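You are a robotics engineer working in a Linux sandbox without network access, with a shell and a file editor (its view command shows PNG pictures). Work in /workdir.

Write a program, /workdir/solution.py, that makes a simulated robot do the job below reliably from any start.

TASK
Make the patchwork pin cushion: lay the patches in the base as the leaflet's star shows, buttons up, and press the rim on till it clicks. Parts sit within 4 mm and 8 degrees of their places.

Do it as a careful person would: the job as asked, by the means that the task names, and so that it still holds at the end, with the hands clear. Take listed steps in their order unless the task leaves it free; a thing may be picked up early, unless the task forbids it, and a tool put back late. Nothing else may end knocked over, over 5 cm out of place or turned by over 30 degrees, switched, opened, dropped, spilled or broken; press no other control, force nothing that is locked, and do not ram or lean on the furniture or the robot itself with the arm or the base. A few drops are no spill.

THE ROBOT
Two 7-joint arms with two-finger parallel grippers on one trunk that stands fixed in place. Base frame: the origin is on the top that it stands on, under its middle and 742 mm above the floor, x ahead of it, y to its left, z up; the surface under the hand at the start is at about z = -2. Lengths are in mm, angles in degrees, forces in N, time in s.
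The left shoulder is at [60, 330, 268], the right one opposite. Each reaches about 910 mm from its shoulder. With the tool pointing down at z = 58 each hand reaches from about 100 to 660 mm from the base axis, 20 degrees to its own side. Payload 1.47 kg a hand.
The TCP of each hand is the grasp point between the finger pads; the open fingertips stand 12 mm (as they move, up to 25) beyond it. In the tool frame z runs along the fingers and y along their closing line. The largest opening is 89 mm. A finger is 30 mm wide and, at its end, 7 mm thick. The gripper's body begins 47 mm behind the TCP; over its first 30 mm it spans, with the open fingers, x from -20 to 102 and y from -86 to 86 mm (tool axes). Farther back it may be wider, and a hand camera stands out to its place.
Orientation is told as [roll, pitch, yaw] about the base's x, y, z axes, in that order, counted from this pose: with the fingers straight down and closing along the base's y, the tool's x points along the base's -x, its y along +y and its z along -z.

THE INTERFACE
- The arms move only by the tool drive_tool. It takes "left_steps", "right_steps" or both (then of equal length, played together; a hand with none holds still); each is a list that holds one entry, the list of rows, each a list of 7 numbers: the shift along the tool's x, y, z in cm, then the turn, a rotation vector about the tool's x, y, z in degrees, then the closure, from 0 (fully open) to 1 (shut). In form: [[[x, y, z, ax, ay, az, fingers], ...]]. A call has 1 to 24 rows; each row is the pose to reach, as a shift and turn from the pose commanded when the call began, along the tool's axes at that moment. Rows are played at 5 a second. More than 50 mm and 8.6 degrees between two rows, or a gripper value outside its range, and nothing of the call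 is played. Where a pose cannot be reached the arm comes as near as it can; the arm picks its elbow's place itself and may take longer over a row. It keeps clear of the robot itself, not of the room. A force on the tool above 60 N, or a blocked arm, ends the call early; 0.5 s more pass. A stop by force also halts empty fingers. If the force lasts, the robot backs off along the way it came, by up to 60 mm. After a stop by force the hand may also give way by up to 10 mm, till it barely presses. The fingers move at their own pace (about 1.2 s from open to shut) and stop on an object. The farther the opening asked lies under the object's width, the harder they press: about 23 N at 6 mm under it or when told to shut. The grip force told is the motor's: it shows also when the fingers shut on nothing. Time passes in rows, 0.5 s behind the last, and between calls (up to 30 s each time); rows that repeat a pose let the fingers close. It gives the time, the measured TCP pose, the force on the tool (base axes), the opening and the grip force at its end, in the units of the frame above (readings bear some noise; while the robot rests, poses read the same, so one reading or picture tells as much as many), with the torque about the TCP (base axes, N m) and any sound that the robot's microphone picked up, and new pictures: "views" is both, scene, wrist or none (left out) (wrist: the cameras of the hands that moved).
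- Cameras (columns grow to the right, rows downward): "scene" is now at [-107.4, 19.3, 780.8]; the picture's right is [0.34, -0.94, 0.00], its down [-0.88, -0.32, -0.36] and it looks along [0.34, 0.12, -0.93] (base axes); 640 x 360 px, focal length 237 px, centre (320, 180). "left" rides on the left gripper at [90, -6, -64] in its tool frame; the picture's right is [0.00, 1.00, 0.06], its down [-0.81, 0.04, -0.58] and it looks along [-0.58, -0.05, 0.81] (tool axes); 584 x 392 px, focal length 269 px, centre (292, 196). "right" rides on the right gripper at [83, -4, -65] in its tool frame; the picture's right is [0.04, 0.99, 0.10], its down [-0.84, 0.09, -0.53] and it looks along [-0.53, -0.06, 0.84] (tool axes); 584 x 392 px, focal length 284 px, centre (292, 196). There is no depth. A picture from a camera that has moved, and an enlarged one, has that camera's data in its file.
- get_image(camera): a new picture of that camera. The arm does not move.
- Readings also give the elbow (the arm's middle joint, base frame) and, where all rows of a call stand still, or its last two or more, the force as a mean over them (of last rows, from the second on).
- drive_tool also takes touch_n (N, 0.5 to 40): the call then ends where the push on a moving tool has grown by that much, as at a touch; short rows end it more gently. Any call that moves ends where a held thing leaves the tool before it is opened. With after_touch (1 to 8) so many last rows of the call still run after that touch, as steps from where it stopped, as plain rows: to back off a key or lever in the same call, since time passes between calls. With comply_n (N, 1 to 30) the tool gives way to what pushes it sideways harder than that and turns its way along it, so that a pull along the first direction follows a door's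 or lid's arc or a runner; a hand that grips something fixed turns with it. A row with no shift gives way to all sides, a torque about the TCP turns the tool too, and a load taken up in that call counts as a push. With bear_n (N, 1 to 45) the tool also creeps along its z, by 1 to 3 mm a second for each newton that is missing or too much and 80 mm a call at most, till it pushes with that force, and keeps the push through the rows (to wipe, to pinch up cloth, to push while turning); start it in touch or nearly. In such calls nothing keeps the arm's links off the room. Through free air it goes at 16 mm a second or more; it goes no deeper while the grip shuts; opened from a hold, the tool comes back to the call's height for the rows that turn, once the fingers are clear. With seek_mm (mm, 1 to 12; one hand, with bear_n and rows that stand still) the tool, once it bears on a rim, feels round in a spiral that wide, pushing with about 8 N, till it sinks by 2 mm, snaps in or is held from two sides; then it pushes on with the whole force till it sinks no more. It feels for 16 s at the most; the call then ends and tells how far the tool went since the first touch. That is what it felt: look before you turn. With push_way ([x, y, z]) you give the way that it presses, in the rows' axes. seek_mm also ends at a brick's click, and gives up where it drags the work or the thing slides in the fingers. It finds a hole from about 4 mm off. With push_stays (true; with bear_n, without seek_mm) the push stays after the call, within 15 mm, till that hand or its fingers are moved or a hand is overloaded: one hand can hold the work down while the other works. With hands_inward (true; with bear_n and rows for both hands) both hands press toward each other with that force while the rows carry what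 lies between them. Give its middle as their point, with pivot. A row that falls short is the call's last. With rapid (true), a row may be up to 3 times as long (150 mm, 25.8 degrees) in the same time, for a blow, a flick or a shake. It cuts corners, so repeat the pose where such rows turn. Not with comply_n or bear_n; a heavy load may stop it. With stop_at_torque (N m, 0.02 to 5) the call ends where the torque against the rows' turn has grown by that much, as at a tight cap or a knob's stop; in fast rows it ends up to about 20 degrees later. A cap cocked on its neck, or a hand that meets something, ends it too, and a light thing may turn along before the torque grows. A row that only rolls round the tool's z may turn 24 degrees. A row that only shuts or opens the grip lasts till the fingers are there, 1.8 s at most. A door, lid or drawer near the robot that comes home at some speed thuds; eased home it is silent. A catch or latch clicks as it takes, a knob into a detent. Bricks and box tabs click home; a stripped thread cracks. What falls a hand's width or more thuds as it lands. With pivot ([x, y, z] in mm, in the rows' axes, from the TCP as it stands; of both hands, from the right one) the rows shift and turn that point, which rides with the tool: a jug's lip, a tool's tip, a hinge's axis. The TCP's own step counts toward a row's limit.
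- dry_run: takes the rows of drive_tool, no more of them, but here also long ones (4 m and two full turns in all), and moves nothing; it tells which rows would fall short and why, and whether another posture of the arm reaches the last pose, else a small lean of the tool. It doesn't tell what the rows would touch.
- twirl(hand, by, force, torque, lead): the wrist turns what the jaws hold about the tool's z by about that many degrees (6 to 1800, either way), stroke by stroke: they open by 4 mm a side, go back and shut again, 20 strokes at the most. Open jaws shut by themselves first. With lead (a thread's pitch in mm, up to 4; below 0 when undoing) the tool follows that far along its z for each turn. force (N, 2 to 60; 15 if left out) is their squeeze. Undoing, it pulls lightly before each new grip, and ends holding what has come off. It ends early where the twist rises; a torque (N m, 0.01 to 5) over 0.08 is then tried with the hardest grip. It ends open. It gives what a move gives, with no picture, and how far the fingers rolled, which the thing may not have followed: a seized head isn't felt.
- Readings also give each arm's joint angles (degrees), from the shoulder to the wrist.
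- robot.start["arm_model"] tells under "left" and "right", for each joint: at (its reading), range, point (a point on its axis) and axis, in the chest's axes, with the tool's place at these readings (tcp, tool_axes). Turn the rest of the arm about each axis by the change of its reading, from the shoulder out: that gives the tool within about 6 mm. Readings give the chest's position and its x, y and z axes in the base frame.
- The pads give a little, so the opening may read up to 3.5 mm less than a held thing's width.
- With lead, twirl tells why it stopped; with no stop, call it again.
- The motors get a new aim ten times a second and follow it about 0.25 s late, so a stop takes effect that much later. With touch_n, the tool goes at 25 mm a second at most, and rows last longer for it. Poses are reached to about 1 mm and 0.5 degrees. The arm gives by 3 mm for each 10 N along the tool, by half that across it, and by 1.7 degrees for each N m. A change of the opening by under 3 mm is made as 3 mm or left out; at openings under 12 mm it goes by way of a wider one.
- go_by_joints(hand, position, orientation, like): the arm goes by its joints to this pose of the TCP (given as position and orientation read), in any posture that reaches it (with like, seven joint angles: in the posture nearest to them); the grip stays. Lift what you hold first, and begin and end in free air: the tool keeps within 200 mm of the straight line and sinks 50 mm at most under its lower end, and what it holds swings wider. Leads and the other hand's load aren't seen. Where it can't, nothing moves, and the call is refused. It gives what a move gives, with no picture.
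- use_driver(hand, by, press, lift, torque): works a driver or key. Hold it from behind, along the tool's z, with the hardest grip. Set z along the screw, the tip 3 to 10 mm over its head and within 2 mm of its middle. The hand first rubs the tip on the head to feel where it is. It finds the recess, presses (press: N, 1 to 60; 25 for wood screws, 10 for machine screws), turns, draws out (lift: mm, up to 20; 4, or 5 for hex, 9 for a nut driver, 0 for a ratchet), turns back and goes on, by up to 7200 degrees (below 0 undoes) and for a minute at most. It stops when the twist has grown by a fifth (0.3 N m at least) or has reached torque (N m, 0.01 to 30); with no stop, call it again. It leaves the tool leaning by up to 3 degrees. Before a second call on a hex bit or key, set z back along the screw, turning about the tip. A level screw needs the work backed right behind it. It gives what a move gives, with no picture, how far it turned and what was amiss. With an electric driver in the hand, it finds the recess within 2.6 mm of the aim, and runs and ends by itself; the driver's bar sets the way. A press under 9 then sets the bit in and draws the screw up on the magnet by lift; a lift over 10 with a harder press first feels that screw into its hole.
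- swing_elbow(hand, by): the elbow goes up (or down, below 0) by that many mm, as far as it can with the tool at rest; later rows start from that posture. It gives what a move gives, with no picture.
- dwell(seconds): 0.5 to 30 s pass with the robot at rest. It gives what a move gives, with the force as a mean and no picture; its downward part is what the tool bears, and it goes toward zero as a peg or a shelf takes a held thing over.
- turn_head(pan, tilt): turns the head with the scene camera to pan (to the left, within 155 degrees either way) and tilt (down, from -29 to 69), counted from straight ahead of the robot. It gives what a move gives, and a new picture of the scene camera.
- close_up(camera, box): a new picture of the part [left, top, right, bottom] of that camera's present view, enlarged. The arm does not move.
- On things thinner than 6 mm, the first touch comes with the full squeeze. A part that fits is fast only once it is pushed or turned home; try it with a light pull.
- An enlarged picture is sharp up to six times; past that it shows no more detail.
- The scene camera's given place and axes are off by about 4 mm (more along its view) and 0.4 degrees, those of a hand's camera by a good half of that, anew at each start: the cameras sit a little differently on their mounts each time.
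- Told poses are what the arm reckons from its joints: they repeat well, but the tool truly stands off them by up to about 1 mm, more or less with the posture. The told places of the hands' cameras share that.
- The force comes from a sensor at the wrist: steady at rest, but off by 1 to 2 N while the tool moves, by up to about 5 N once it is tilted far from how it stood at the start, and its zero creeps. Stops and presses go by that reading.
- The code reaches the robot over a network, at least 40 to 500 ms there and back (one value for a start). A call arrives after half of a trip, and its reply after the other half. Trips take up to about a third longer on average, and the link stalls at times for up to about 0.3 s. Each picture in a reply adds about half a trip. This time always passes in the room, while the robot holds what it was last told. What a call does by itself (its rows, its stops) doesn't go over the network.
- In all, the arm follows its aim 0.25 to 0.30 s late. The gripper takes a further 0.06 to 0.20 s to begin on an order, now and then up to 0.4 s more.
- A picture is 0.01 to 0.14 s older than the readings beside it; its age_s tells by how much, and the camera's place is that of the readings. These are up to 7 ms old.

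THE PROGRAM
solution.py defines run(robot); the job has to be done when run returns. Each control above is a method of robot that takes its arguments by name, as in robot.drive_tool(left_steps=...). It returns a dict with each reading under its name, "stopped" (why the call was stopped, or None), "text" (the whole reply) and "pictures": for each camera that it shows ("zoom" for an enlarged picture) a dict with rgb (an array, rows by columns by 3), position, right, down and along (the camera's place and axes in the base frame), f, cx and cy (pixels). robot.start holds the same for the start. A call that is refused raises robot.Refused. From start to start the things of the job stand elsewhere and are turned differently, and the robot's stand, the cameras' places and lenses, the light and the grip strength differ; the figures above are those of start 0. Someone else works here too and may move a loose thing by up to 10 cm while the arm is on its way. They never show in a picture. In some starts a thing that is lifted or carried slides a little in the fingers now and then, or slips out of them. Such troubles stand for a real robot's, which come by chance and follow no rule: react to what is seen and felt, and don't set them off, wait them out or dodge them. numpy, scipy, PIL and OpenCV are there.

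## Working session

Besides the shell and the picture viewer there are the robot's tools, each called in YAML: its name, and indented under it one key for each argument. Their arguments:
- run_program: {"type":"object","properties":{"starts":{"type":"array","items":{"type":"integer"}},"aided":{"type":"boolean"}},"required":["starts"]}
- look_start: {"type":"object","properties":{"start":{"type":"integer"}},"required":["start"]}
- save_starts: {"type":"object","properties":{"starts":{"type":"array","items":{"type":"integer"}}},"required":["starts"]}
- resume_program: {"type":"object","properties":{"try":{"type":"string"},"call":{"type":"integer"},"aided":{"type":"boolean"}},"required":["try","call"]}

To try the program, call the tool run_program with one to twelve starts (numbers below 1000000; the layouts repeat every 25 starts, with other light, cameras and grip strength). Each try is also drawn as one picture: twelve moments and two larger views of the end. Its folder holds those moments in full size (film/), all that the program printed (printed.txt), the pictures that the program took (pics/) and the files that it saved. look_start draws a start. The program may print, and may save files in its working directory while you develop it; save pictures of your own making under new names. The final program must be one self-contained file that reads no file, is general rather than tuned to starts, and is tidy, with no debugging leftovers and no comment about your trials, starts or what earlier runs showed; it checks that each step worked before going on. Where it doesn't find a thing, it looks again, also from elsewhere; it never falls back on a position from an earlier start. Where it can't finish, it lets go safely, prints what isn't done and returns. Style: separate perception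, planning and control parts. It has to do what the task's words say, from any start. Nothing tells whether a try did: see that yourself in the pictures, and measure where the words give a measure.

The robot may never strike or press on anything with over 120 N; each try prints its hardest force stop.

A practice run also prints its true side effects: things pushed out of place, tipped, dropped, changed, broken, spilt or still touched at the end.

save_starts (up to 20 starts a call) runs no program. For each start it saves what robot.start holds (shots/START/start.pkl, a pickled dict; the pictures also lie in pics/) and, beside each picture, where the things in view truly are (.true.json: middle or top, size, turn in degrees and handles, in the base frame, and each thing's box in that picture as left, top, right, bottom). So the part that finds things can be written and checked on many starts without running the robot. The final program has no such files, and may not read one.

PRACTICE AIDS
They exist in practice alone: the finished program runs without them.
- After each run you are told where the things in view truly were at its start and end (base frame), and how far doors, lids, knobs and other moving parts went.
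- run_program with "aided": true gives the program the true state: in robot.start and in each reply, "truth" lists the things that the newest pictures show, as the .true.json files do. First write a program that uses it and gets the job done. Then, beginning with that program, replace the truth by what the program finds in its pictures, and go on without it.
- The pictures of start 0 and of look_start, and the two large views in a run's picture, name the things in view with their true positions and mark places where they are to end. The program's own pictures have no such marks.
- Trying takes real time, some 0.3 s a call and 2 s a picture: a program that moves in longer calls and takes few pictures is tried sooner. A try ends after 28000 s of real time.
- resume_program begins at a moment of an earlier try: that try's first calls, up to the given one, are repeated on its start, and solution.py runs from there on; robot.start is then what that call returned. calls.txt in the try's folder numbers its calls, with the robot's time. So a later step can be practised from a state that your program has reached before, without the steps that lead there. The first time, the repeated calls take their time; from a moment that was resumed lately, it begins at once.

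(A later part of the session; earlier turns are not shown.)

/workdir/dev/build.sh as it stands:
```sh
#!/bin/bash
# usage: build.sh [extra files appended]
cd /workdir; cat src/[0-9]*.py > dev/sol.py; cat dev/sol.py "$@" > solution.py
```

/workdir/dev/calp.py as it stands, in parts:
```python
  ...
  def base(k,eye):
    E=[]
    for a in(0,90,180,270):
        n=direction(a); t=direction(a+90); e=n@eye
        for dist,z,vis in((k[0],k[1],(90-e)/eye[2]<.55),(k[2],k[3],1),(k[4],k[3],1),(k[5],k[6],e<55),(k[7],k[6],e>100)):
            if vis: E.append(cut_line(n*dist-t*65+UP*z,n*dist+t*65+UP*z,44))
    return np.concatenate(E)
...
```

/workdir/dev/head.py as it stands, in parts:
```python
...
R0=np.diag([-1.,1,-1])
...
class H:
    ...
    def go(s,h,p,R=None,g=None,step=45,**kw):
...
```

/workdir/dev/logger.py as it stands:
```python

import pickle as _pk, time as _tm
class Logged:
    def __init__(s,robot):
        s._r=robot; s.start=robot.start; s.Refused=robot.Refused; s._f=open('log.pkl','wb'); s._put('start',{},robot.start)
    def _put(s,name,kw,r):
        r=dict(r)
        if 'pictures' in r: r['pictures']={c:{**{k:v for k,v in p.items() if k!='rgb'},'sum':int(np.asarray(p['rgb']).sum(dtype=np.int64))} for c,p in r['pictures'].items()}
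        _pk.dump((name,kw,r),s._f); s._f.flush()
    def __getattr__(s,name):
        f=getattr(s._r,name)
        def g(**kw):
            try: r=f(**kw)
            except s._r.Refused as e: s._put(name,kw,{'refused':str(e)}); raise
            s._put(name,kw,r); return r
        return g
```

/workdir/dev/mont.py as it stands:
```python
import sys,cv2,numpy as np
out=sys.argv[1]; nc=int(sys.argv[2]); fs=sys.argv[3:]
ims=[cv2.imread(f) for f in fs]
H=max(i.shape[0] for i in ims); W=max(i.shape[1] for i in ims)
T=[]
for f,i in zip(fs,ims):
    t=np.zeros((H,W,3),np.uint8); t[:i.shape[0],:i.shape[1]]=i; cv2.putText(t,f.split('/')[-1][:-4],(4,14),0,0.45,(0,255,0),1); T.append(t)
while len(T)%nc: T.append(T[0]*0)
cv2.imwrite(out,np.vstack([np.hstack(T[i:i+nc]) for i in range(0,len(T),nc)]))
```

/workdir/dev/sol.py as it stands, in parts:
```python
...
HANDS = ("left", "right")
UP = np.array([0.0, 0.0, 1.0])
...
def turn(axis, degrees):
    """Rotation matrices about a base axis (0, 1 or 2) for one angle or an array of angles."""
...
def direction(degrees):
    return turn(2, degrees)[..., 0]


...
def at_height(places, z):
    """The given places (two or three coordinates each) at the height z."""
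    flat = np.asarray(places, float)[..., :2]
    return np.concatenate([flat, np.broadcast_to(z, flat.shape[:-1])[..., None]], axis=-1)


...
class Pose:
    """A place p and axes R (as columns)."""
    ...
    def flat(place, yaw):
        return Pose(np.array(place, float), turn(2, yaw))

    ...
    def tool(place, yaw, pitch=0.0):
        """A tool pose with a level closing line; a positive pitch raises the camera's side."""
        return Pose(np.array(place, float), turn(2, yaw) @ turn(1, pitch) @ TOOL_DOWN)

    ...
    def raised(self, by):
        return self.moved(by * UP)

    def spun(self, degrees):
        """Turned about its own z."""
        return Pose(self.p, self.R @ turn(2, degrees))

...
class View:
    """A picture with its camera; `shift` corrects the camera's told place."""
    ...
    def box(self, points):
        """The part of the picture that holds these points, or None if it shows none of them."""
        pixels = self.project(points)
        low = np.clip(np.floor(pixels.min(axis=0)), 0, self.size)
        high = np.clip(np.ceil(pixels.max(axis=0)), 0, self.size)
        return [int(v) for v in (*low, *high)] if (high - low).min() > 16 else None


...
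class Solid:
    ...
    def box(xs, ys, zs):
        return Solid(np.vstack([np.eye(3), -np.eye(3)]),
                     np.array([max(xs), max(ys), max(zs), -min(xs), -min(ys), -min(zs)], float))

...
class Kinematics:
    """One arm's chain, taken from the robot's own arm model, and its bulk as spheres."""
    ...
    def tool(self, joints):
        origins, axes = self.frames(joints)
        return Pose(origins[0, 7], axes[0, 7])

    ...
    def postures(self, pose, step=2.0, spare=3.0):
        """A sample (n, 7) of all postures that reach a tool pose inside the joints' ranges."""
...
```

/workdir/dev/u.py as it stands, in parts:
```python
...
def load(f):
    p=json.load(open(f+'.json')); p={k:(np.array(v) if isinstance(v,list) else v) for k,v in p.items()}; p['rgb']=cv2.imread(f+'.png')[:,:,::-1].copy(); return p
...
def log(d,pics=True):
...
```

View /workdir/dev/m.png

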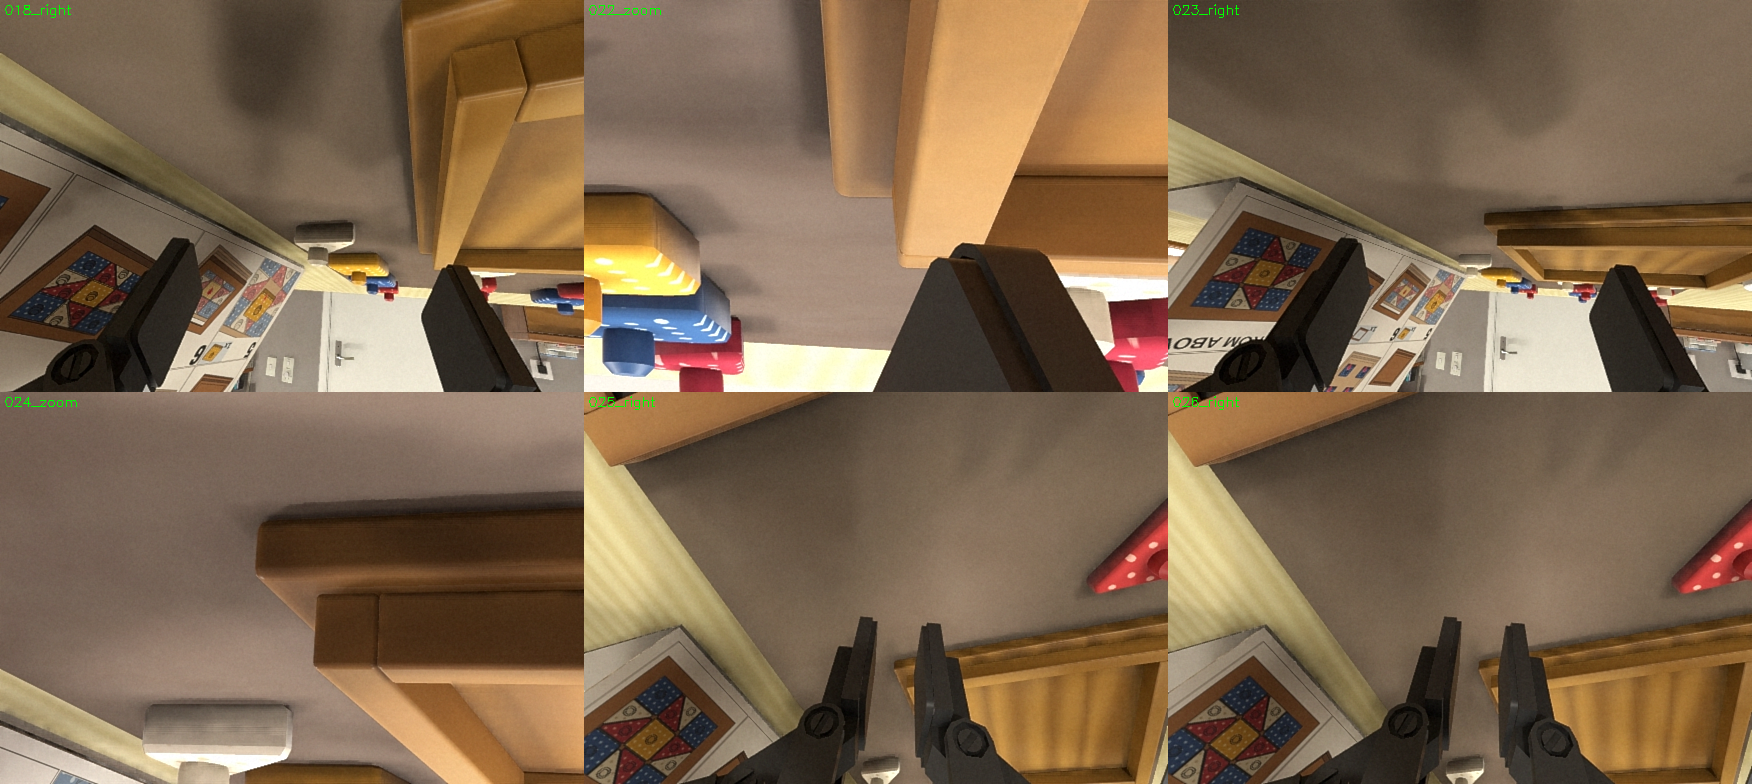

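View /workdir/runs/004_start0/film.png

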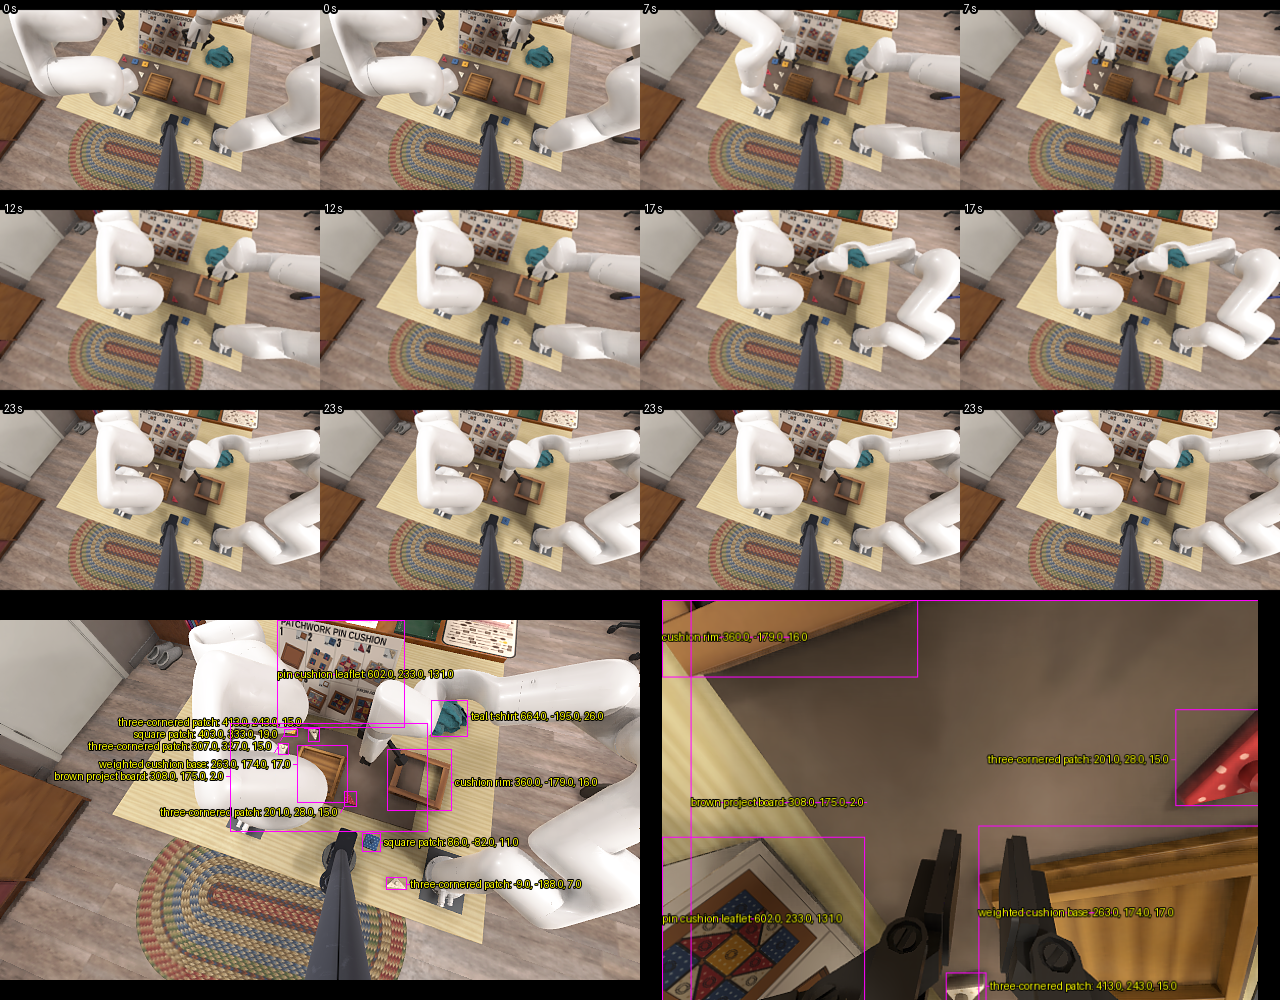

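```bash
cd /workdir && cat > dev/ex3.py <<'E'

def rpy(R): return Rot.from_matrix(R@R0).as_euler('xyz',degrees=True).tolist()
def run(robot):
    robot=Logged(robot); h=H(robot)
    K={a:Kinematics(robot.start['arm_model'][a],robot.start['chest position']) for a in HANDS}
    def J(a,P):
        Q=K[a].postures(P); q=Q[np.argmin(np.abs(Q[:,2])+.5*np.abs(Q[:,4]))]
        r=robot.go_by_joints(hand=a,position=P.p.tolist(),orientation=rpy(P.R),like=q.tolist()); h.p[a]=P.p.copy(); h.R[a]=P.R.copy(); say(a,r,'J'); return r
    def say(a,r,tag):
        t=[t for t in r.get('truth') or [] if 'rim' in t['name']]
        print(tag,r['time'],r[a+'_position'],r[a+'_joint angles'],'F',r[a+'_wrist_force'],'o',r[a+'_opening'],r['stopped'],{k:v for k,v in r.items() if 'sound' in k or 'hear' in k},t)
    def G(a,p,tag,**kw):
        r=h.go(a,p,**kw); say(a,r,tag); return r
    J('left',Pose.tool(at_height(K['left'].shoulder+430*direction(75),340),255))
    G('left',h.p['left'],'g',g=1); G('right',h.p['right'],'g',g=.55)
    r=robot.turn_head(pan=0,tilt=62)
    J('right',Pose.tool([380,-150,420],-25,80)); robot.get_image(camera='right')
    v=View(robot.get_image(camera='scene')['pictures']['scene'])
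    J('right',Pose.tool([380,-150,520],-25,125)); robot.get_image(camera='right')
    J('right',Pose(np.array([420,0,250.]),turn(1,90)@Pose.tool([0,0,0],-90,90).R))
    robot.close_up(camera='scene',box=v.box(np.array([[x,y,250] for x in(280,560) for y in (-280,50)])))
    rim=Pose.flat([360,-179,6],-2); base=Pose.flat([263,174,6],2)
    g=Pose.tool([0,-80,37],180)
    J('right',(rim@g).raised(70))
    for i in range(2):
        r=robot.drive_tool(right_steps=[[[0,0,0,0,0,0,.55]]*10],views='wrist'); say('right',r,'still')
    G('right',(rim@g).p,'down',step=6,views='wrist')
    G('right',(rim@g).p,'grip',g=1); G('right',(rim@g).raised(60).p,'lift',step=15,views='both')
    P=base.spun(90)@g
    J('right',P.raised(70)); G('right',P.raised(30).p,'hover',views='both')
    G('right',P.raised(2).p,'set',step=1.4,touch_n=4,views='both')
    G('right',h.p['right'],'open',g=.6); G('right',h.p['right']+40*UP,'up',views='both');  G('right',h.p['right'],'shut',g=1)
    for k,f in ((90,15),(90,44),(270,44),(0,44),(180,44)):
        p=(base.spun(k)@g).p
        G('right',p+50*UP,'over'); G('right',p+30*UP,'near'); G('right',p+2*UP,'touch',step=2,touch_n=3)
        r=robot.drive_tool(right_steps=[[[0,0,0,0,0,0,1]]*10],bear_n=f,views='both'); say('right',r,'bear'); print(r['text'][:200] if k!=90 else r['text'][:2500])
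        h.p['right']=np.array(r['right_position']); G('right',p+50*UP,'off',views='wrist')
    J('right',Pose.tool([300,-40,60],80,-25)); robot.get_image(camera='right')
E
dev/build.sh dev/logger.py dev/head.py dev/ex3.py; cd dev; python - <<'E'
from sol import *
import pickle
d=pickle.load(open('../shots/0/start.pkl','rb'))
K=Kinematics(d['arm_model']['right'],d['chest position']); print(K.upper,K.fore,K.hand,K.range.tolist(),K.signs)
KL=Kinematics(d['arm_model']['left'],d['chest position']);print(KL.range.tolist(),KL.signs)
for P in (Pose.tool([380,-150,420],-25,80),Pose.tool([380,-150,520],-25,125),Pose(np.array([420,0,250.]),turn(1,90)@Pose.tool([0,0,0],-90,90).R),Pose.tool([300,-40,60],80,-25)):
    Q=K.postures(P); print(P.R[:,2].round(2),Q[np.argmin(np.abs(Q[:,2])+.5*np.abs(Q[:,4]))].round())
E
```

```text
[5.25340745e+01 4.52209303e-03 2.93078017e+02] [-7.74207912e+01  1.00603169e-02  3.42452611e+02] [-7.60811371e+01 -4.87561775e-02  2.46774611e+02] [[-175.0, 175.0], [-116.0, 118.0], [-175.0, 175.0], [-3.0, 181.0], [-175.0, 175.0], [-95.0, 178.0], [-175.0, 175.0]] [1. 1. 1. 1. 1. 1. 1.]
[[-175.0, 175.0], [-116.0, 118.0], [-175.0, 175.0], [-3.0, 181.0], [-175.0, 175.0], [-95.0, 178.0], [-175.0, 175.0]] [-1.  1. -1.  1. -1.  1. -1.]
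[-0.89  0.42 -0.17] [   7.   22.   -4.   82.   51.  144. -131.]
[-0.74  0.35  0.57] [ 11.  21.  -9. 105. 100. 160. -98.]
[-0.  1.  0.] [ 20.  35.  -8. 126. -76. -90. 109.]
[ 0.07  0.42 -0.91] [ 62.  -3.  -7. 157.  75.  11.  82.]
```

```bash
cd /workdir && sed -i 's/Pose(np.array(\[420,0,250.\]),turn(1,90)@Pose.tool(\[0,0,0\],-90,90).R)/Pose.tool([480,0,450],-90,50)/; s/\[\[x,y,250\] for x in(280,560) for y in (-280,50)\]/[[480,y,z] for z in(420,780) for y in (-330,80)]/; s/Pose.tool(\[300,-40,60\],80,-25)/Pose.tool([300,20,70],100,-20)/' dev/ex3.py && dev/build.sh dev/logger.py dev/head.py dev/ex3.py
```

```text
(no output)
```

run_program:
  starts: [0]
  aided: true

```text
start 0: the program crashed; ended at 12 s after 8 calls; force stops 0; side effects: none; picture: runs/009_start0/film.png
truly, at the start (base frame, mm): square patch middle [403.0, 333.0, 19.0], turned -82.0 degrees; square patch middle [401.0, 418.0, 19.0], turned -83.0 degrees; square patch middle [86.0, -82.0, 11.0], turned -93.0 degrees; square patch middle [293.0, 495.0, 19.0], turned -91.0 degrees; three-cornered patch middle [201.0, 28.0, 15.0], turned -86.0 degrees; three-cornered patch middle [392.0, 505.0, 15.0], turned -91.0 degrees; three-cornered patch middle [291.0, 420.0, 15.0], turned -83.0 degrees; three-cornered patch middle [-9.0, -188.0, 7.0], turned 148.0 degrees; three-cornered patch middle [307.0, 327.0, 15.0], turned 90.0 degrees; three-cornered patch middle [413.0, 243.0, 15.0], turned 96.0 degrees; cushion rim middle [360.0, -179.0, 16.0], turned -92.0 degrees; pin cushion leaflet middle [602.0, 233.0, 131.0], turned -87.0 degrees; brown project board middle [308.0, 175.0, 2.0], turned -88.0 degrees; weighted cushion base middle [263.0, 174.0, 17.0], turned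 -88.0 degrees; teal t-shirt middle [664.0, -195.0, 26.0], its own corners (two of the hem, then the upper outer ends) [[600.0, -179.0, 0.0], [632.0, -265.0, 0.0], [663.0, -291.0, -1.0], [617.0, -114.0, -1.0]], the middle of its top edge [764.0, -213.0, 0.0], 20% lying open
truly, at the end (base frame, mm): square patch middle [403.0, 333.0, 19.0], turned -82.0 degrees; square patch middle [193.0, 492.0, 19.0], turned -92.0 degrees; square patch middle [401.0, 418.0, 19.0], turned -83.0 degrees; square patch middle [86.0, -82.0, 11.0], turned -93.0 degrees; square patch middle [293.0, 495.0, 19.0], turned -91.0 degrees; three-cornered patch middle [192.0, 417.0, 15.0], turned -84.0 degrees; three-cornered patch middle [201.0, 28.0, 15.0], turned -86.0 degrees; three-cornered patch middle [392.0, 505.0, 15.0], turned -91.0 degrees; three-cornered patch middle [291.0, 420.0, 15.0], turned -83.0 degrees; three-cornered patch middle [201.0, 323.0, 15.0], turned 88.0 degrees; three-cornered patch middle [-9.0, -188.0, 7.0], turned 148.0 degrees; three-cornered patch middle [307.0, 327.0, 15.0], turned 90.0 degrees; three-cornered patch middle [413.0, 243.0, 15.0], turned 96.0 degrees; cushion rim middle [360.0, -179.0, 16.0], turned -92.0 degrees
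J 3.7 [171.3, 745.4, 339.9] [-69.7, -9.3, -4.9, 108.5, -0.7, 81.0, 0.5] F [0.1, -0.1, -0.1] o 88.7 None {} [{'name': 'cushion rim', 'centre': [360.0, -179.0, 16.0], 'size': [181.0, 181.0, 20.0], 'yaw': -92.0, 'tilt': 0, 'foot_top_z': [6.0, 26.0]}]
g 6.0 [171.4, 745.5, 339.9] [-69.7, -9.3, -4.9, 108.5, -0.7, 80.9, 0.6] F [0.2, 0.0, -0.1] o 0.0 None {} [{'name': 'cushion rim', 'centre': [360.0, -179.0, 16.0], 'size': [181.0, 181.0, 20.0], 'yaw': -92.0, 'tilt': 0, 'foot_top_z': [6.0, 26.0]}]
g 8.0 [462.1, 21.5, 254.1] [31.8, 11.6, 10.3, 98.5, -2.2, 70.1, -137.3] F [0.1, 0.2, 0.0] o 40.5 None {} [{'name': 'cushion rim', 'centre': [360.0, -179.0, 16.0], 'size': [181.0, 181.0, 20.0], 'yaw': -92.0, 'tilt': 0, 'foot_top_z': [6.0, 26.0]}]
J 11.8 [379.9, -149.8, 419.6] [6.0, 21.9, -3.6, 82.3, 51.2, 143.7, -131.3] F [-1.4, -0.5, -0.5] o 40.5 None {} [{'name': 'cushion rim', 'centre': [360.0, -179.0, 16.0], 'size': [181.0, 181.0, 20.0], 'yaw': -92.0, 'tilt': 0, 'foot_top_z': [6.0, 26.0]}]
Traceback (most recent call last):
  File "solution.py", line 485, in run
    J('right',Pose.tool([380,-150,520],-25,125)); robot.get_image(camera='right')
    ~^^^^^^^^^^^^^^^^^^^^^^^^^^^^^^^^^^^^^^^^^^^
  File "solution.py", line 474, in J
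    r=robot.go_by_joints(hand=a,position=P.p.tolist(),orientation=rpy(P.R),like=q.tolist()); h.p[a]=P.p.copy(); h.R[a]=P.R.copy(); say(a,r,'J'); return r
  File "solution.py", line 440, in g
    try: r=f(**kw)
           ~^^^^^^
Refused: it found no way there; nothing moved
```

```bash
cd /workdir && ls runs/009_start0/pics/*.png; python dev/mont.py dev/m.png 2 $(ls runs/009_start0/pics/*.png | tail -2); python - <<'E'
import sys; sys.path.insert(0,'dev')
import u
L=u.log('runs/009_start0')
print(L[0][2].keys()); print(L[0][2]['arm_model'].keys(), L[0][2]['arm_model']['left'].keys())
for n,kw,r in L:
    if 'scene' in r.get('pictures',{}): print(r['pictures']['scene']['position'], r.get('head pan, tilt'))
E
```

```text
runs/009_start0/pics/000_left.png
runs/009_start0/pics/000_right.png
runs/009_start0/pics/000_scene.png
runs/009_start0/pics/005_scene.png
runs/009_start0/pics/007_right.png
runs/009_start0/pics/008_scene.png
dict_keys(['stopped', 'text', 'time', 'left_position', 'left_orientation', 'left_wrist_force', 'left_wrist_torque', 'left_opening', 'left_grip_force', 'left_joint angles', 'left_elbow', 'right_position', 'right_orientation', 'right_wrist_force', 'right_wrist_torque', 'right_opening', 'right_grip_force', 'right_joint angles', 'right_elbow', 'chest position', 'chest axes', 'head pan, tilt', 'truth', 'pictures', 'arm_model'])
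dict_keys(['left', 'right']) dict_keys(['at', 'range', 'point', 'axis', 'slides', 'tcp', 'tool_axes'])
[-107.4   19.3  780.8] [20.1, 69.0]
[-9.520e+01  1.000e-01  7.882e+02] [0.1, 62.0]
[-9.510e+01  1.000e-01  7.882e+02] None
```

View /workdir/dev/m.png

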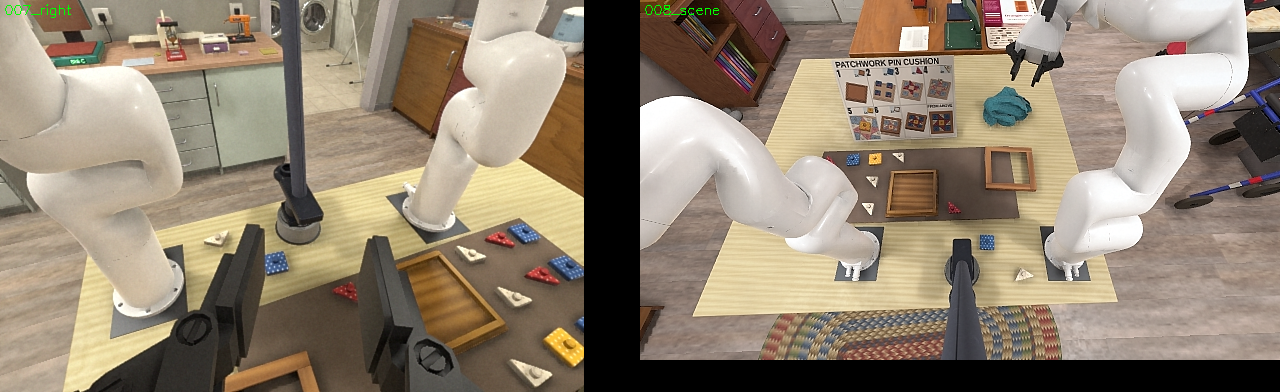

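```bash
cd /workdir && python - <<'E'
import sys; sys.path.insert(0,'dev')
import u,numpy as np
p=u.load('runs/009_start0/pics/007_right')
for uv in [(282,2),(298,2),(287,100),(303,100),(291,190),(306,190),(275,172),(322,215),(298,228),(312,222)]:
    r=p['along']+(uv[0]-p['cx'])/p['f']*p['right']+(uv[1]-p['cy'])/p['f']*p['down']; print(uv,(p['position']-r*p['position'][1]/r[1]).round())
E
sed -i '/380,-150,520/d' dev/ex3.py; dev/build.sh dev/logger.py dev/head.py dev/ex3.py
```

```text
(282, 2) [-136.    0.  430.]
(298, 2) [-56.   0. 442.]
(287, 100) [-103.    0.  270.]
(303, 100) [-16.   0. 307.]
(291, 190) [-64.   0.  62.]
(306, 190) [ 26.   0. 137.]
(275, 172) [-205.    0.   13.]
(322, 215) [106.   0. 143.]
(298, 228) [ -5.   0. -13.]
(312, 222) [68.  0. 86.]
```

run_program:
  starts: [0]
  aided: true

```text
start 0: the program ran to its end; ended at 86 s after 48 calls; force stops 0; side effects: none; picture: runs/010_start0/film.png
truly, at the start (base frame, mm): square patch middle [403.0, 333.0, 19.0], turned -82.0 degrees; square patch middle [401.0, 418.0, 19.0], turned -83.0 degrees; square patch middle [86.0, -82.0, 11.0], turned -93.0 degrees; square patch middle [293.0, 495.0, 19.0], turned -91.0 degrees; three-cornered patch middle [201.0, 28.0, 15.0], turned -86.0 degrees; three-cornered patch middle [392.0, 505.0, 15.0], turned -91.0 degrees; three-cornered patch middle [291.0, 420.0, 15.0], turned -83.0 degrees; three-cornered patch middle [-9.0, -188.0, 7.0], turned 148.0 degrees; three-cornered patch middle [307.0, 327.0, 15.0], turned 90.0 degrees; three-cornered patch middle [413.0, 243.0, 15.0], turned 96.0 degrees; cushion rim middle [360.0, -179.0, 16.0], turned -92.0 degrees; pin cushion leaflet middle [602.0, 233.0, 131.0],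 turned -87.0 degrees; brown project board middle [308.0, 175.0, 2.0], turned -88.0 degrees; weighted cushion base middle [263.0, 174.0, 17.0], turned -88.0 degrees; teal t-shirt middle [664.0, -195.0, 26.0], its own corners (two of the hem, then the upper outer ends) [[600.0, -179.0, 0.0], [632.0, -265.0, 0.0], [663.0, -291.0, -1.0], [617.0, -114.0, -1.0]], the middle of its top edge [764.0, -213.0, 0.0], 20% lying open
truly, at the end (base frame, mm): square patch middle [403.0, 334.0, 19.0], turned -82.0 degrees; square patch middle [401.0, 419.0, 19.0], turned -83.0 degrees; square patch middle [86.0, -82.0, 11.0], turned -93.0 degrees; square patch middle [294.0, 496.0, 19.0], turned -91.0 degrees; three-cornered patch middle [201.0, 29.0, 15.0], turned -86.0 degrees; three-cornered patch middle [393.0, 505.0, 15.0], turned -91.0 degrees; three-cornered patch middle [292.0, 421.0, 15.0], turned -83.0 degrees; three-cornered patch middle [201.0, 324.0, 15.0], turned 88.0 degrees; three-cornered patch middle [-9.0, -188.0, 7.0], turned 148.0 degrees; three-cornered patch middle [307.0, 328.0, 15.0], turned 90.0 degrees; three-cornered patch middle [413.0, 244.0, 15.0], turned 96.0 degrees; cushion rim middle [264.0, 177.0, 26.0], turned 2.0 degrees; brown project board middle [308.0, 176.0, 2.0], turned -88.0 degrees; weighted cushion base middle [264.0, 177.0, 17.0], turned -88.0 degrees; pin cushion leaflet middle [602.0, 233.0, 131.0], turned -87.0 degrees; teal t-shirt middle [664.0, -195.0, 26.0], its own corners (two of the hem, then the upper outer ends) [[600.0, -179.0, 0.0], [632.0, -265.0, 0.0], [663.0, -291.0, -1.0], [617.0, -114.0, -1.0]], the middle of its top edge [764.0, -213.0, 0.0], 20% lying open
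, 128.4, -3.6, 36.0, -25.3] F [-8.8, -19.3, 45.0] o 0.0 None {} [{'name': 'cushion rim', 'centre': [264.0, 176.0, 26.0], 'size': [181.0, 181.0, 20.0], 'yaw': 2.0, 'tilt': 0, 'foot_top_z': [16.0, 36.0]}]
time: 73.1
left_position: [171.2, 745.4, 340.0]
left_orientation: [0.1, -0.2, -105.1]
left_wrist_force: [0.2, -0.1, 0.1]
left_mean force: [0.3, 0.02, 0.07]
left_wrist_torque: [0.02, 0.03, 0.0]
left_op
off 74.5 [265.0, 93.2, 72.1] [56.5, 13.9, 7.8, 128.0, -3.2, 38.0, -25.5] F [0.0, 0.0, 0.2] o 0.0 None {} [{'name': 'cushion rim', 'centre': [264.0, 176.0, 26.0], 'size': [181.0, 181.0, 20.0], 'yaw': 2.0, 'tilt': 0, 'foot_top_z': [16.0, 36.0]}]
over 76.2 [259.4, 253.4, 72.2] [64.0, 38.4, 9.1, 89.5, -7.2, 52.7, -16.5] F [-0.2, 0.0, 0.3] o 0.0 None {} [{'name': 'cushion rim', 'centre': [264.0, 176.0, 26.0], 'size': [181.0, 181.0, 20.0], 'yaw': 2.0, 'tilt': 0, 'foot_top_z': [16.0, 36.0]}]
near 77.3 [259.6, 253.7, 60.8] [63.9, 39.5, 9.0, 89.8, -7.5, 51.2, -16.3] F [-2.5, -7.1, 14.8] o 0.0 None {'heard': 'snap'} [{'name': 'cushion rim', 'centre': [264.0, 176.0, 26.0], 'size': [181.0, 181.0, 20.0], 'yaw': 2.0, 'tilt': 0, 'foot_top_z': [16.0, 36.0]}]
touch 78.5 [259.5, 253.3, 60.9] [63.9, 39.5, 9.1, 89.8, -7.5, 51.4, -16.3] F [-0.5, -1.3, 2.3] o 0.0 stopped in row 3 (right hand): the force on the tool changed by as much as was asked; the commanded pose now lies on the row's line, as far along as the tool got {} [{'name': 'cushion rim', 'centre': [264.0, 176.0, 26.0], 'size': [181.0, 181.0, 20.0], 'yaw': 2.0, 'tilt': 0, 'foot_top_z': [16.0, 36.0]}]
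bear 81.2 [260.0, 254.3, 60.4] [63.8, 39.6, 9.2, 89.6, -7.7, 51.3, -16.2] F [-8.1, -24.6, 44.0] o 0.0 None {} [{'name': 'cushion rim', 'centre': [264.0, 177.0, 26.0], 'size': [181.0, 181.0, 20.0], 'yaw': 2.0, 'tilt': 0, 'foot_top_z': [16.0, 36.0]}]
time: 81.2
left_position: [171.2, 745.4, 340.2]
left_orientation: [0.1, -0.2, -105.1]
left_wrist_force: [0.3, 0.0, 0.1]
left_mean force: [0.33, -0.06, 0.03]
left_wrist_torque: [0.01, 0.04, 0.0]
left_o
off 82.5 [260.1, 252.6, 67.2] [63.5, 38.7, 9.5, 89.9, -7.6, 52.0, -16.3] F [-0.1, 0.1, 0.1] o 0.0 None {} [{'name': 'cushion rim', 'centre': [264.0, 177.0, 26.0], 'size': [181.0, 181.0, 20.0], 'yaw': 2.0, 'tilt': 0, 'foot_top_z': [16.0, 36.0]}]
J 85.6 [299.8, 20.2, 70.1] [57.8, 3.2, -3.9, 146.7, 43.0, 21.4, 95.0] F [-0.1, 0.3, -0.6] o 0.0 None {} [{'name': 'cushion rim', 'centre': [264.0, 177.0, 26.0], 'size': [181.0, 181.0, 20.0], 'yaw': 2.0, 'tilt': 0, 'foot_top_z': [16.0, 36.0]}]
```

```bash
cd /workdir && grep -E "^(J|g|still|down|grip|lift|hover|set|open|up|shut|over|near|touch|bear|off) " runs/010_start0/printed.txt | sed "s/{'name': 'cushion rim', 'centre'://; s/'size': \[181.0, 181.0, 20.0\], //; s/(right hand): the force on the tool changed by as much as was asked; the commanded pose now lies on the row's line, as far along as the tool got//; s/'foot_top_z'.*//"; grep -v -E "^(J|g|still|down|grip|lift|hover|set|open|up|shut|over|near|touch|bear|off|left_|time)" runs/010_start0/printed.txt | cut -c1-300 | head -30;  ls runs/010_start0/pics/*.png | tr '\n' ' ' | sed 's#runs/010_start0/pics/##g'
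```

```text
J 3.7 [171.3, 745.4, 339.9] [-69.7, -9.3, -4.9, 108.5, -0.7, 81.0, 0.5] F [0.1, -0.1, -0.1] o 88.7 None {} [ [360.0, -179.0, 16.0], 'yaw': -92.0, 'tilt': 0, 
g 6.0 [171.4, 745.5, 339.9] [-69.7, -9.3, -4.9, 108.5, -0.7, 80.9, 0.6] F [0.2, 0.0, -0.1] o 0.0 None {} [ [360.0, -179.0, 16.0], 'yaw': -92.0, 'tilt': 0, 
g 8.0 [462.1, 21.5, 254.1] [31.8, 11.6, 10.3, 98.5, -2.2, 70.1, -137.3] F [0.1, 0.2, 0.0] o 40.5 None {} [ [360.0, -179.0, 16.0], 'yaw': -92.0, 'tilt': 0, 
J 11.8 [379.9, -149.8, 419.6] [6.0, 21.9, -3.6, 82.3, 51.2, 143.7, -131.3] F [-1.4, -0.5, -0.5] o 40.5 None {} [ [360.0, -179.0, 16.0], 'yaw': -92.0, 'tilt': 0, 
J 14.6 [480.0, -0.0, 449.8] [11.9, -6.2, 8.5, 103.1, 51.0, 70.2, -82.1] F [-0.2, 0.2, -1.6] o 40.5 None {} [ [360.0, -179.0, 16.0], 'yaw': -92.0, 'tilt': 0, 
J 17.8 [357.0, -259.1, 113.3] [12.7, -21.8, 0.8, 159.2, 0.4, 42.5, 15.1] F [-0.2, 0.1, 0.0] o 40.5 None {} [ [360.0, -179.0, 16.0], 'yaw': -92.0, 'tilt': 0, 
still 20.5 [357.1, -259.0, 113.4] [12.7, -21.7, 0.8, 159.1, 0.5, 42.5, 15.0] F [-0.1, 0.2, 0.0] o 40.5 None {} [ [360.0, -179.0, 16.0], 'yaw': -92.0, 'tilt': 0, 
still 23.3 [357.1, -259.0, 113.4] [12.7, -21.7, 0.8, 159.1, 0.5, 42.5, 15.0] F [-0.2, 0.1, 0.1] o 40.5 None {} [ [360.0, -179.0, 16.0], 'yaw': -92.0, 'tilt': 0, 
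down 26.6 [357.2, -258.9, 43.3] [12.5, -8.0, 1.1, 162.4, 0.4, 25.5, 15.1] F [-0.1, 0.1, 0.3] o 40.5 None {} [ [360.0, -179.0, 16.0], 'yaw': -92.0, 'tilt': 0, 
grip 28.4 [357.1, -258.9, 43.2] [12.5, -7.9, 1.1, 162.4, 0.3, 25.5, 15.2] F [-0.5, 0.7, 1.2] o 21.9 None {} [ [360.0, -179.0, 16.0], 'yaw': -92.0, 'tilt': 0, 
lift 30.1 [357.1, -259.0, 102.9] [12.4, -20.0, 1.1, 159.8, 0.5, 40.2, 15.0] F [0.0, 0.1, -0.4] o 21.9 None {} [ [360.0, -180.0, 76.0], 'yaw': -92.0, 'tilt': 0, 
J 32.4 [342.0, 177.3, 112.2] [59.2, 28.0, 2.0, 98.8, -1.1, 53.3, -30.6] F [-0.2, 0.0, -0.4] o 21.9 None {} [ [262.0, 174.0, 85.0], 'yaw': 2.0, 'tilt': 0, 
hover 33.5 [342.8, 176.7, 72.8] [58.9, 31.5, 2.2, 100.4, -1.5, 48.1, -30.2] F [0.1, 0.2, -0.5] o 21.9 None {} [ [263.0, 174.0, 46.0], 'yaw': 2.0, 'tilt': 0, 
set 37.6 [342.8, 176.9, 54.0] [58.8, 33.4, 2.4, 100.8, -1.7, 45.9, -30.1] F [-0.1, -0.1, 1.1] o 21.9 stopped in row 17  {} [ [263.0, 174.0, 30.0], 'yaw': 2.0, 'tilt': 3, 
open 39.3 [342.9, 176.9, 53.9] [58.8, 33.4, 2.4, 100.8, -1.7, 45.9, -30.1] F [0.0, 0.1, 0.4] o 35.2 None {} [ [263.0, 174.0, 27.0], 'yaw': 2.0, 'tilt': 0, 
up 40.4 [343.1, 177.2, 94.5] [58.4, 29.6, 2.8, 99.6, -1.7, 50.8, -30.1] F [0.0, 0.1, 0.0] o 35.2 None {} [ [263.0, 174.0, 27.0], 'yaw': 2.0, 'tilt': 0, 
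shut 42.2 [343.2, 177.1, 94.0] [58.4, 29.6, 2.8, 99.6, -1.7, 50.9, -30.1] F [0.0, 0.1, 0.1] o 0.0 None {} [ [263.0, 174.0, 27.0], 'yaw': 2.0, 'tilt': 0, 
over 43.3 [343.2, 176.9, 92.7] [58.4, 29.7, 2.8, 99.6, -1.7, 50.7, -30.1] F [-0.2, 0.1, 0.1] o 0.0 None {} [ [263.0, 174.0, 27.0], 'yaw': 2.0, 'tilt': 0, 
near 44.4 [342.5, 176.7, 72.9] [58.3, 31.5, 2.9, 100.4, -1.9, 48.2, -29.9] F [0.4, 0.4, 0.2] o 0.0 None {} [ [263.0, 174.0, 27.0], 'yaw': 2.0, 'tilt': 0, 
touch 46.8 [343.1, 176.5, 61.6] [58.2, 32.6, 3.0, 100.7, -2.1, 46.8, -29.9] F [-0.3, 0.2, 1.3] o 0.0 stopped in row 9  {} [ [263.0, 174.0, 27.0], 'yaw': 2.0, 'tilt': 0, 
bear 49.5 [343.6, 177.1, 60.7] [58.1, 32.8, 3.1, 100.5, -2.1, 46.8, -29.9] F [-3.7, -7.0, 15.0] o 0.0 None {} [ [263.0, 175.0, 27.0], 'yaw': 2.0, 'tilt': 1, 
off 50.7 [342.4, 175.6, 84.8] [57.9, 30.2, 3.4, 100.3, -2.2, 49.6, -29.8] F [0.0, 0.3, 0.3] o 0.0 None {} [ [263.0, 174.0, 27.0], 'yaw': 2.0, 'tilt': 0, 
over 51.9 [342.5, 175.7, 84.8] [57.9, 30.2, 3.4, 100.3, -2.2, 49.6, -29.8] F [0.2, 0.2, 0.2] o 0.0 None {} [ [263.0, 174.0, 27.0], 'yaw': 2.0, 'tilt': 0, 
near 53.0 [341.8, 176.1, 65.3] [57.9, 32.1, 3.4, 100.9, -2.4, 47.1, -29.6] F [-0.1, 0.1, 0.3] o 0.0 None {} [ [263.0, 174.0, 27.0], 'yaw': 2.0, 'tilt': 0, 
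touch 54.6 [342.4, 176.9, 61.7] [57.8, 32.6, 3.5, 100.7, -2.5, 46.8, -29.6] F [-0.2, -0.1, 1.5] o 0.0 stopped in row 5  {} [ [263.0, 175.0, 27.0], 'yaw': 2.0, 'tilt': 0, 
bear 57.3 [343.2, 177.8, 60.2] [57.6, 32.9, 3.7, 100.5, -2.7, 46.6, -29.5] F [-10.9, -20.3, 43.9] o 0.0 None {} [ [264.0, 175.0, 27.0], 'yaw': 2.0, 'tilt': 1, 
off 58.6 [342.3, 175.0, 68.5] [57.3, 31.6, 3.9, 101.1, -2.7, 47.4, -29.4] F [0.0, 0.1, 0.3] o 0.0 None {} [ [263.0, 175.0, 27.0], 'yaw': 2.0, 'tilt': 0, 
over 60.4 [182.0, 169.9, 69.1] [68.0, 21.4, 8.6, 117.6, -4.7, 41.3, -12.4] F [0.0, 0.3, 0.2] o 0.0 None {} [ [263.0, 175.0, 27.0], 'yaw': 2.0, 'tilt': 0, 
near 61.5 [182.7, 171.6, 60.4] [68.1, 22.5, 8.6, 117.6, -5.3, 40.1, -12.0] F [-1.6, -8.1, 22.6] o 0.0 None {} [ [263.0, 175.0, 27.0], 'yaw': 2.0, 'tilt': 1, 
touch 62.6 [182.6, 170.9, 61.3] [67.9, 22.3, 8.7, 117.8, -5.4, 40.1, -11.9] F [-0.1, -0.1, 3.0] o 0.0 stopped in row 3  {} [ [263.0, 175.0, 27.0], 'yaw': 2.0, 'tilt': 0, 
bear 65.4 [182.8, 171.5, 60.6] [68.0, 22.5, 8.7, 117.7, -5.8, 39.9, -11.5] F [-4.0, -19.2, 43.5] o 0.0 None {} [ [263.0, 175.0, 27.0], 'yaw': 2.0, 'tilt': 1, 
off 66.6 [182.6, 169.0, 70.7] [67.3, 21.0, 9.3, 117.9, -5.3, 41.3, -12.0] F [-0.1, 0.1, 0.1] o 0.0 None {} [ [263.0, 175.0, 27.0], 'yaw': 2.0, 'tilt': 0, 
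over 68.2 [265.5, 91.9, 71.0] [57.1, 13.9, 7.0, 128.3, -2.9, 37.7, -25.8] F [0.0, 0.1, 0.2] o 0.0 None {} [ [263.0, 175.0, 27.0], 'yaw': 2.0, 'tilt': 0, 
near 69.3 [265.7, 93.4, 60.5] [57.1, 15.5, 7.0, 128.3, -3.4, 36.2, -25.4] F [-4.3, -8.5, 21.1] o 0.0 None {} [ [263.0, 175.0, 26.0], 'yaw': 2.0, 'tilt': 0, 
touch 70.4 [265.4, 92.8, 60.4] [56.9, 15.4, 7.2, 128.4, -3.4, 36.2, -25.4] F [-0.3, -0.1, 1.2] o 0.0 stopped in row 2  {} [ [263.0, 176.0, 26.0], 'yaw': 2.0, 'tilt': 0, 
bear 73.1 [265.7, 93.3, 60.1] [56.8, 15.4, 7.3, 128.4, -3.6, 36.0, -25.3] F [-8.8, -19.3, 45.0] o 0.0 None {} [ [264.0, 176.0, 26.0], 'yaw': 2.0, 'tilt': 0, 
off 74.5 [265.0, 93.2, 72.1] [56.5, 13.9, 7.8, 128.0, -3.2, 38.0, -25.5] F [0.0, 0.0, 0.2] o 0.0 None {} [ [264.0, 176.0, 26.0], 'yaw': 2.0, 'tilt': 0, 
over 76.2 [259.4, 253.4, 72.2] [64.0, 38.4, 9.1, 89.5, -7.2, 52.7, -16.5] F [-0.2, 0.0, 0.3] o 0.0 None {} [ [264.0, 176.0, 26.0], 'yaw': 2.0, 'tilt': 0, 
near 77.3 [259.6, 253.7, 60.8] [63.9, 39.5, 9.0, 89.8, -7.5, 51.2, -16.3] F [-2.5, -7.1, 14.8] o 0.0 None {'heard': 'snap'} [ [264.0, 176.0, 26.0], 'yaw': 2.0, 'tilt': 0, 
touch 78.5 [259.5, 253.3, 60.9] [63.9, 39.5, 9.1, 89.8, -7.5, 51.4, -16.3] F [-0.5, -1.3, 2.3] o 0.0 stopped in row 3  {} [ [264.0, 176.0, 26.0], 'yaw': 2.0, 'tilt': 0, 
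bear 81.2 [260.0, 254.3, 60.4] [63.8, 39.6, 9.2, 89.6, -7.7, 51.3, -16.2] F [-8.1, -24.6, 44.0] o 0.0 None {} [ [264.0, 177.0, 26.0], 'yaw': 2.0, 'tilt': 0, 
off 82.5 [260.1, 252.6, 67.2] [63.5, 38.7, 9.5, 89.9, -7.6, 52.0, -16.3] F [-0.1, 0.1, 0.1] o 0.0 None {} [ [264.0, 177.0, 26.0], 'yaw': 2.0, 'tilt': 0, 
J 85.6 [299.8, 20.2, 70.1] [57.8, 3.2, -3.9, 146.7, 43.0, 21.4, 95.0] F [-0.1, 0.3, -0.6] o 0.0 None {} [ [264.0, 177.0, 26.0], 'yaw': 2.0, 'tilt': 0, 
right_position: [343.6, 177.1, 60.7]
right_orientation: [-0.1, 0.0, -88.0]
right_wrist_force: [-3.7, -7.0, 15.0]
right_mean force: [-3.59, -6.51, 13.73]
right_wrist_torque: [-0.21, 0.16, 0.04]
right_opening: 0.0
right_grip_force: 17.6
right_joint angles: [58.1, 32.8, 3.1, 100.5, -2.1, 46.8, -29.9]
right_elbow: [165.0, -155.8, 486.0]
right joints allow a turn about the tool's z of: [240.0, -180.0]
chest position: [-0.0, 0.0, 268.0]
chest axes: [[1.0, 0.0, 0.0002], [0.0, 1.0, 0.0001], [-0.0002, -0.0001, 1.0]]
head pan, tilt: [0.1, 62.0]
right_position: [343.2, 177.8, 60.2]
right_orientation: [0.0, 0.1, -87.9]
right_wrist_force: [-10.9, -20.3, 43.9]
right_mean force: [-8.79, -16.42, 35.26]
right_wrist_torque: [-0.56, 0.32, 0.08]
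right_opening: 0.0
right_grip_force: 17.0
right_joint angles: [57.6, 32.9, 3.7, 100.5, -2.7, 46.6, -29.5]
right_elbow: [166.0, -156.9, 485.9]
right joints allow a turn about the tool's z of: [240.0, -180.0]
chest position: [-0.1, -0.1, 268.0]
chest axes: [[1.0, 0.0, 0.0005], [0.0, 1.0, 0.0002], [-0.0005, -0.0002, 1.0]]
head pan, tilt: [0.1, 62.0]
000_left.png 000_right.png 000_scene.png 005_scene.png 007_right.png 008_scene.png 010_zoom.png 013_right.png 014_right.png 016_right.png 019_right.png 019_scene.png 021_right.png 021_scene.png 022_right.png 022_scene.png 024_right.png 024_scene.png 030_right.png 030_scene.png 031_right.png 036_right.png 036_scene.png 037_right.png 042_right.png 042_scene.png 043_right.png 048_right.png 048_scene.png 049_right.png 054_right.png 054_scene.png 055_right.png 057_right.png 
```

```bash
cd /workdir && python dev/mont.py dev/m.png 3 runs/010_start0/pics/{010_zoom,014_right,019_right,021_right,022_right,057_right}.png
```

```text
(no output)
```

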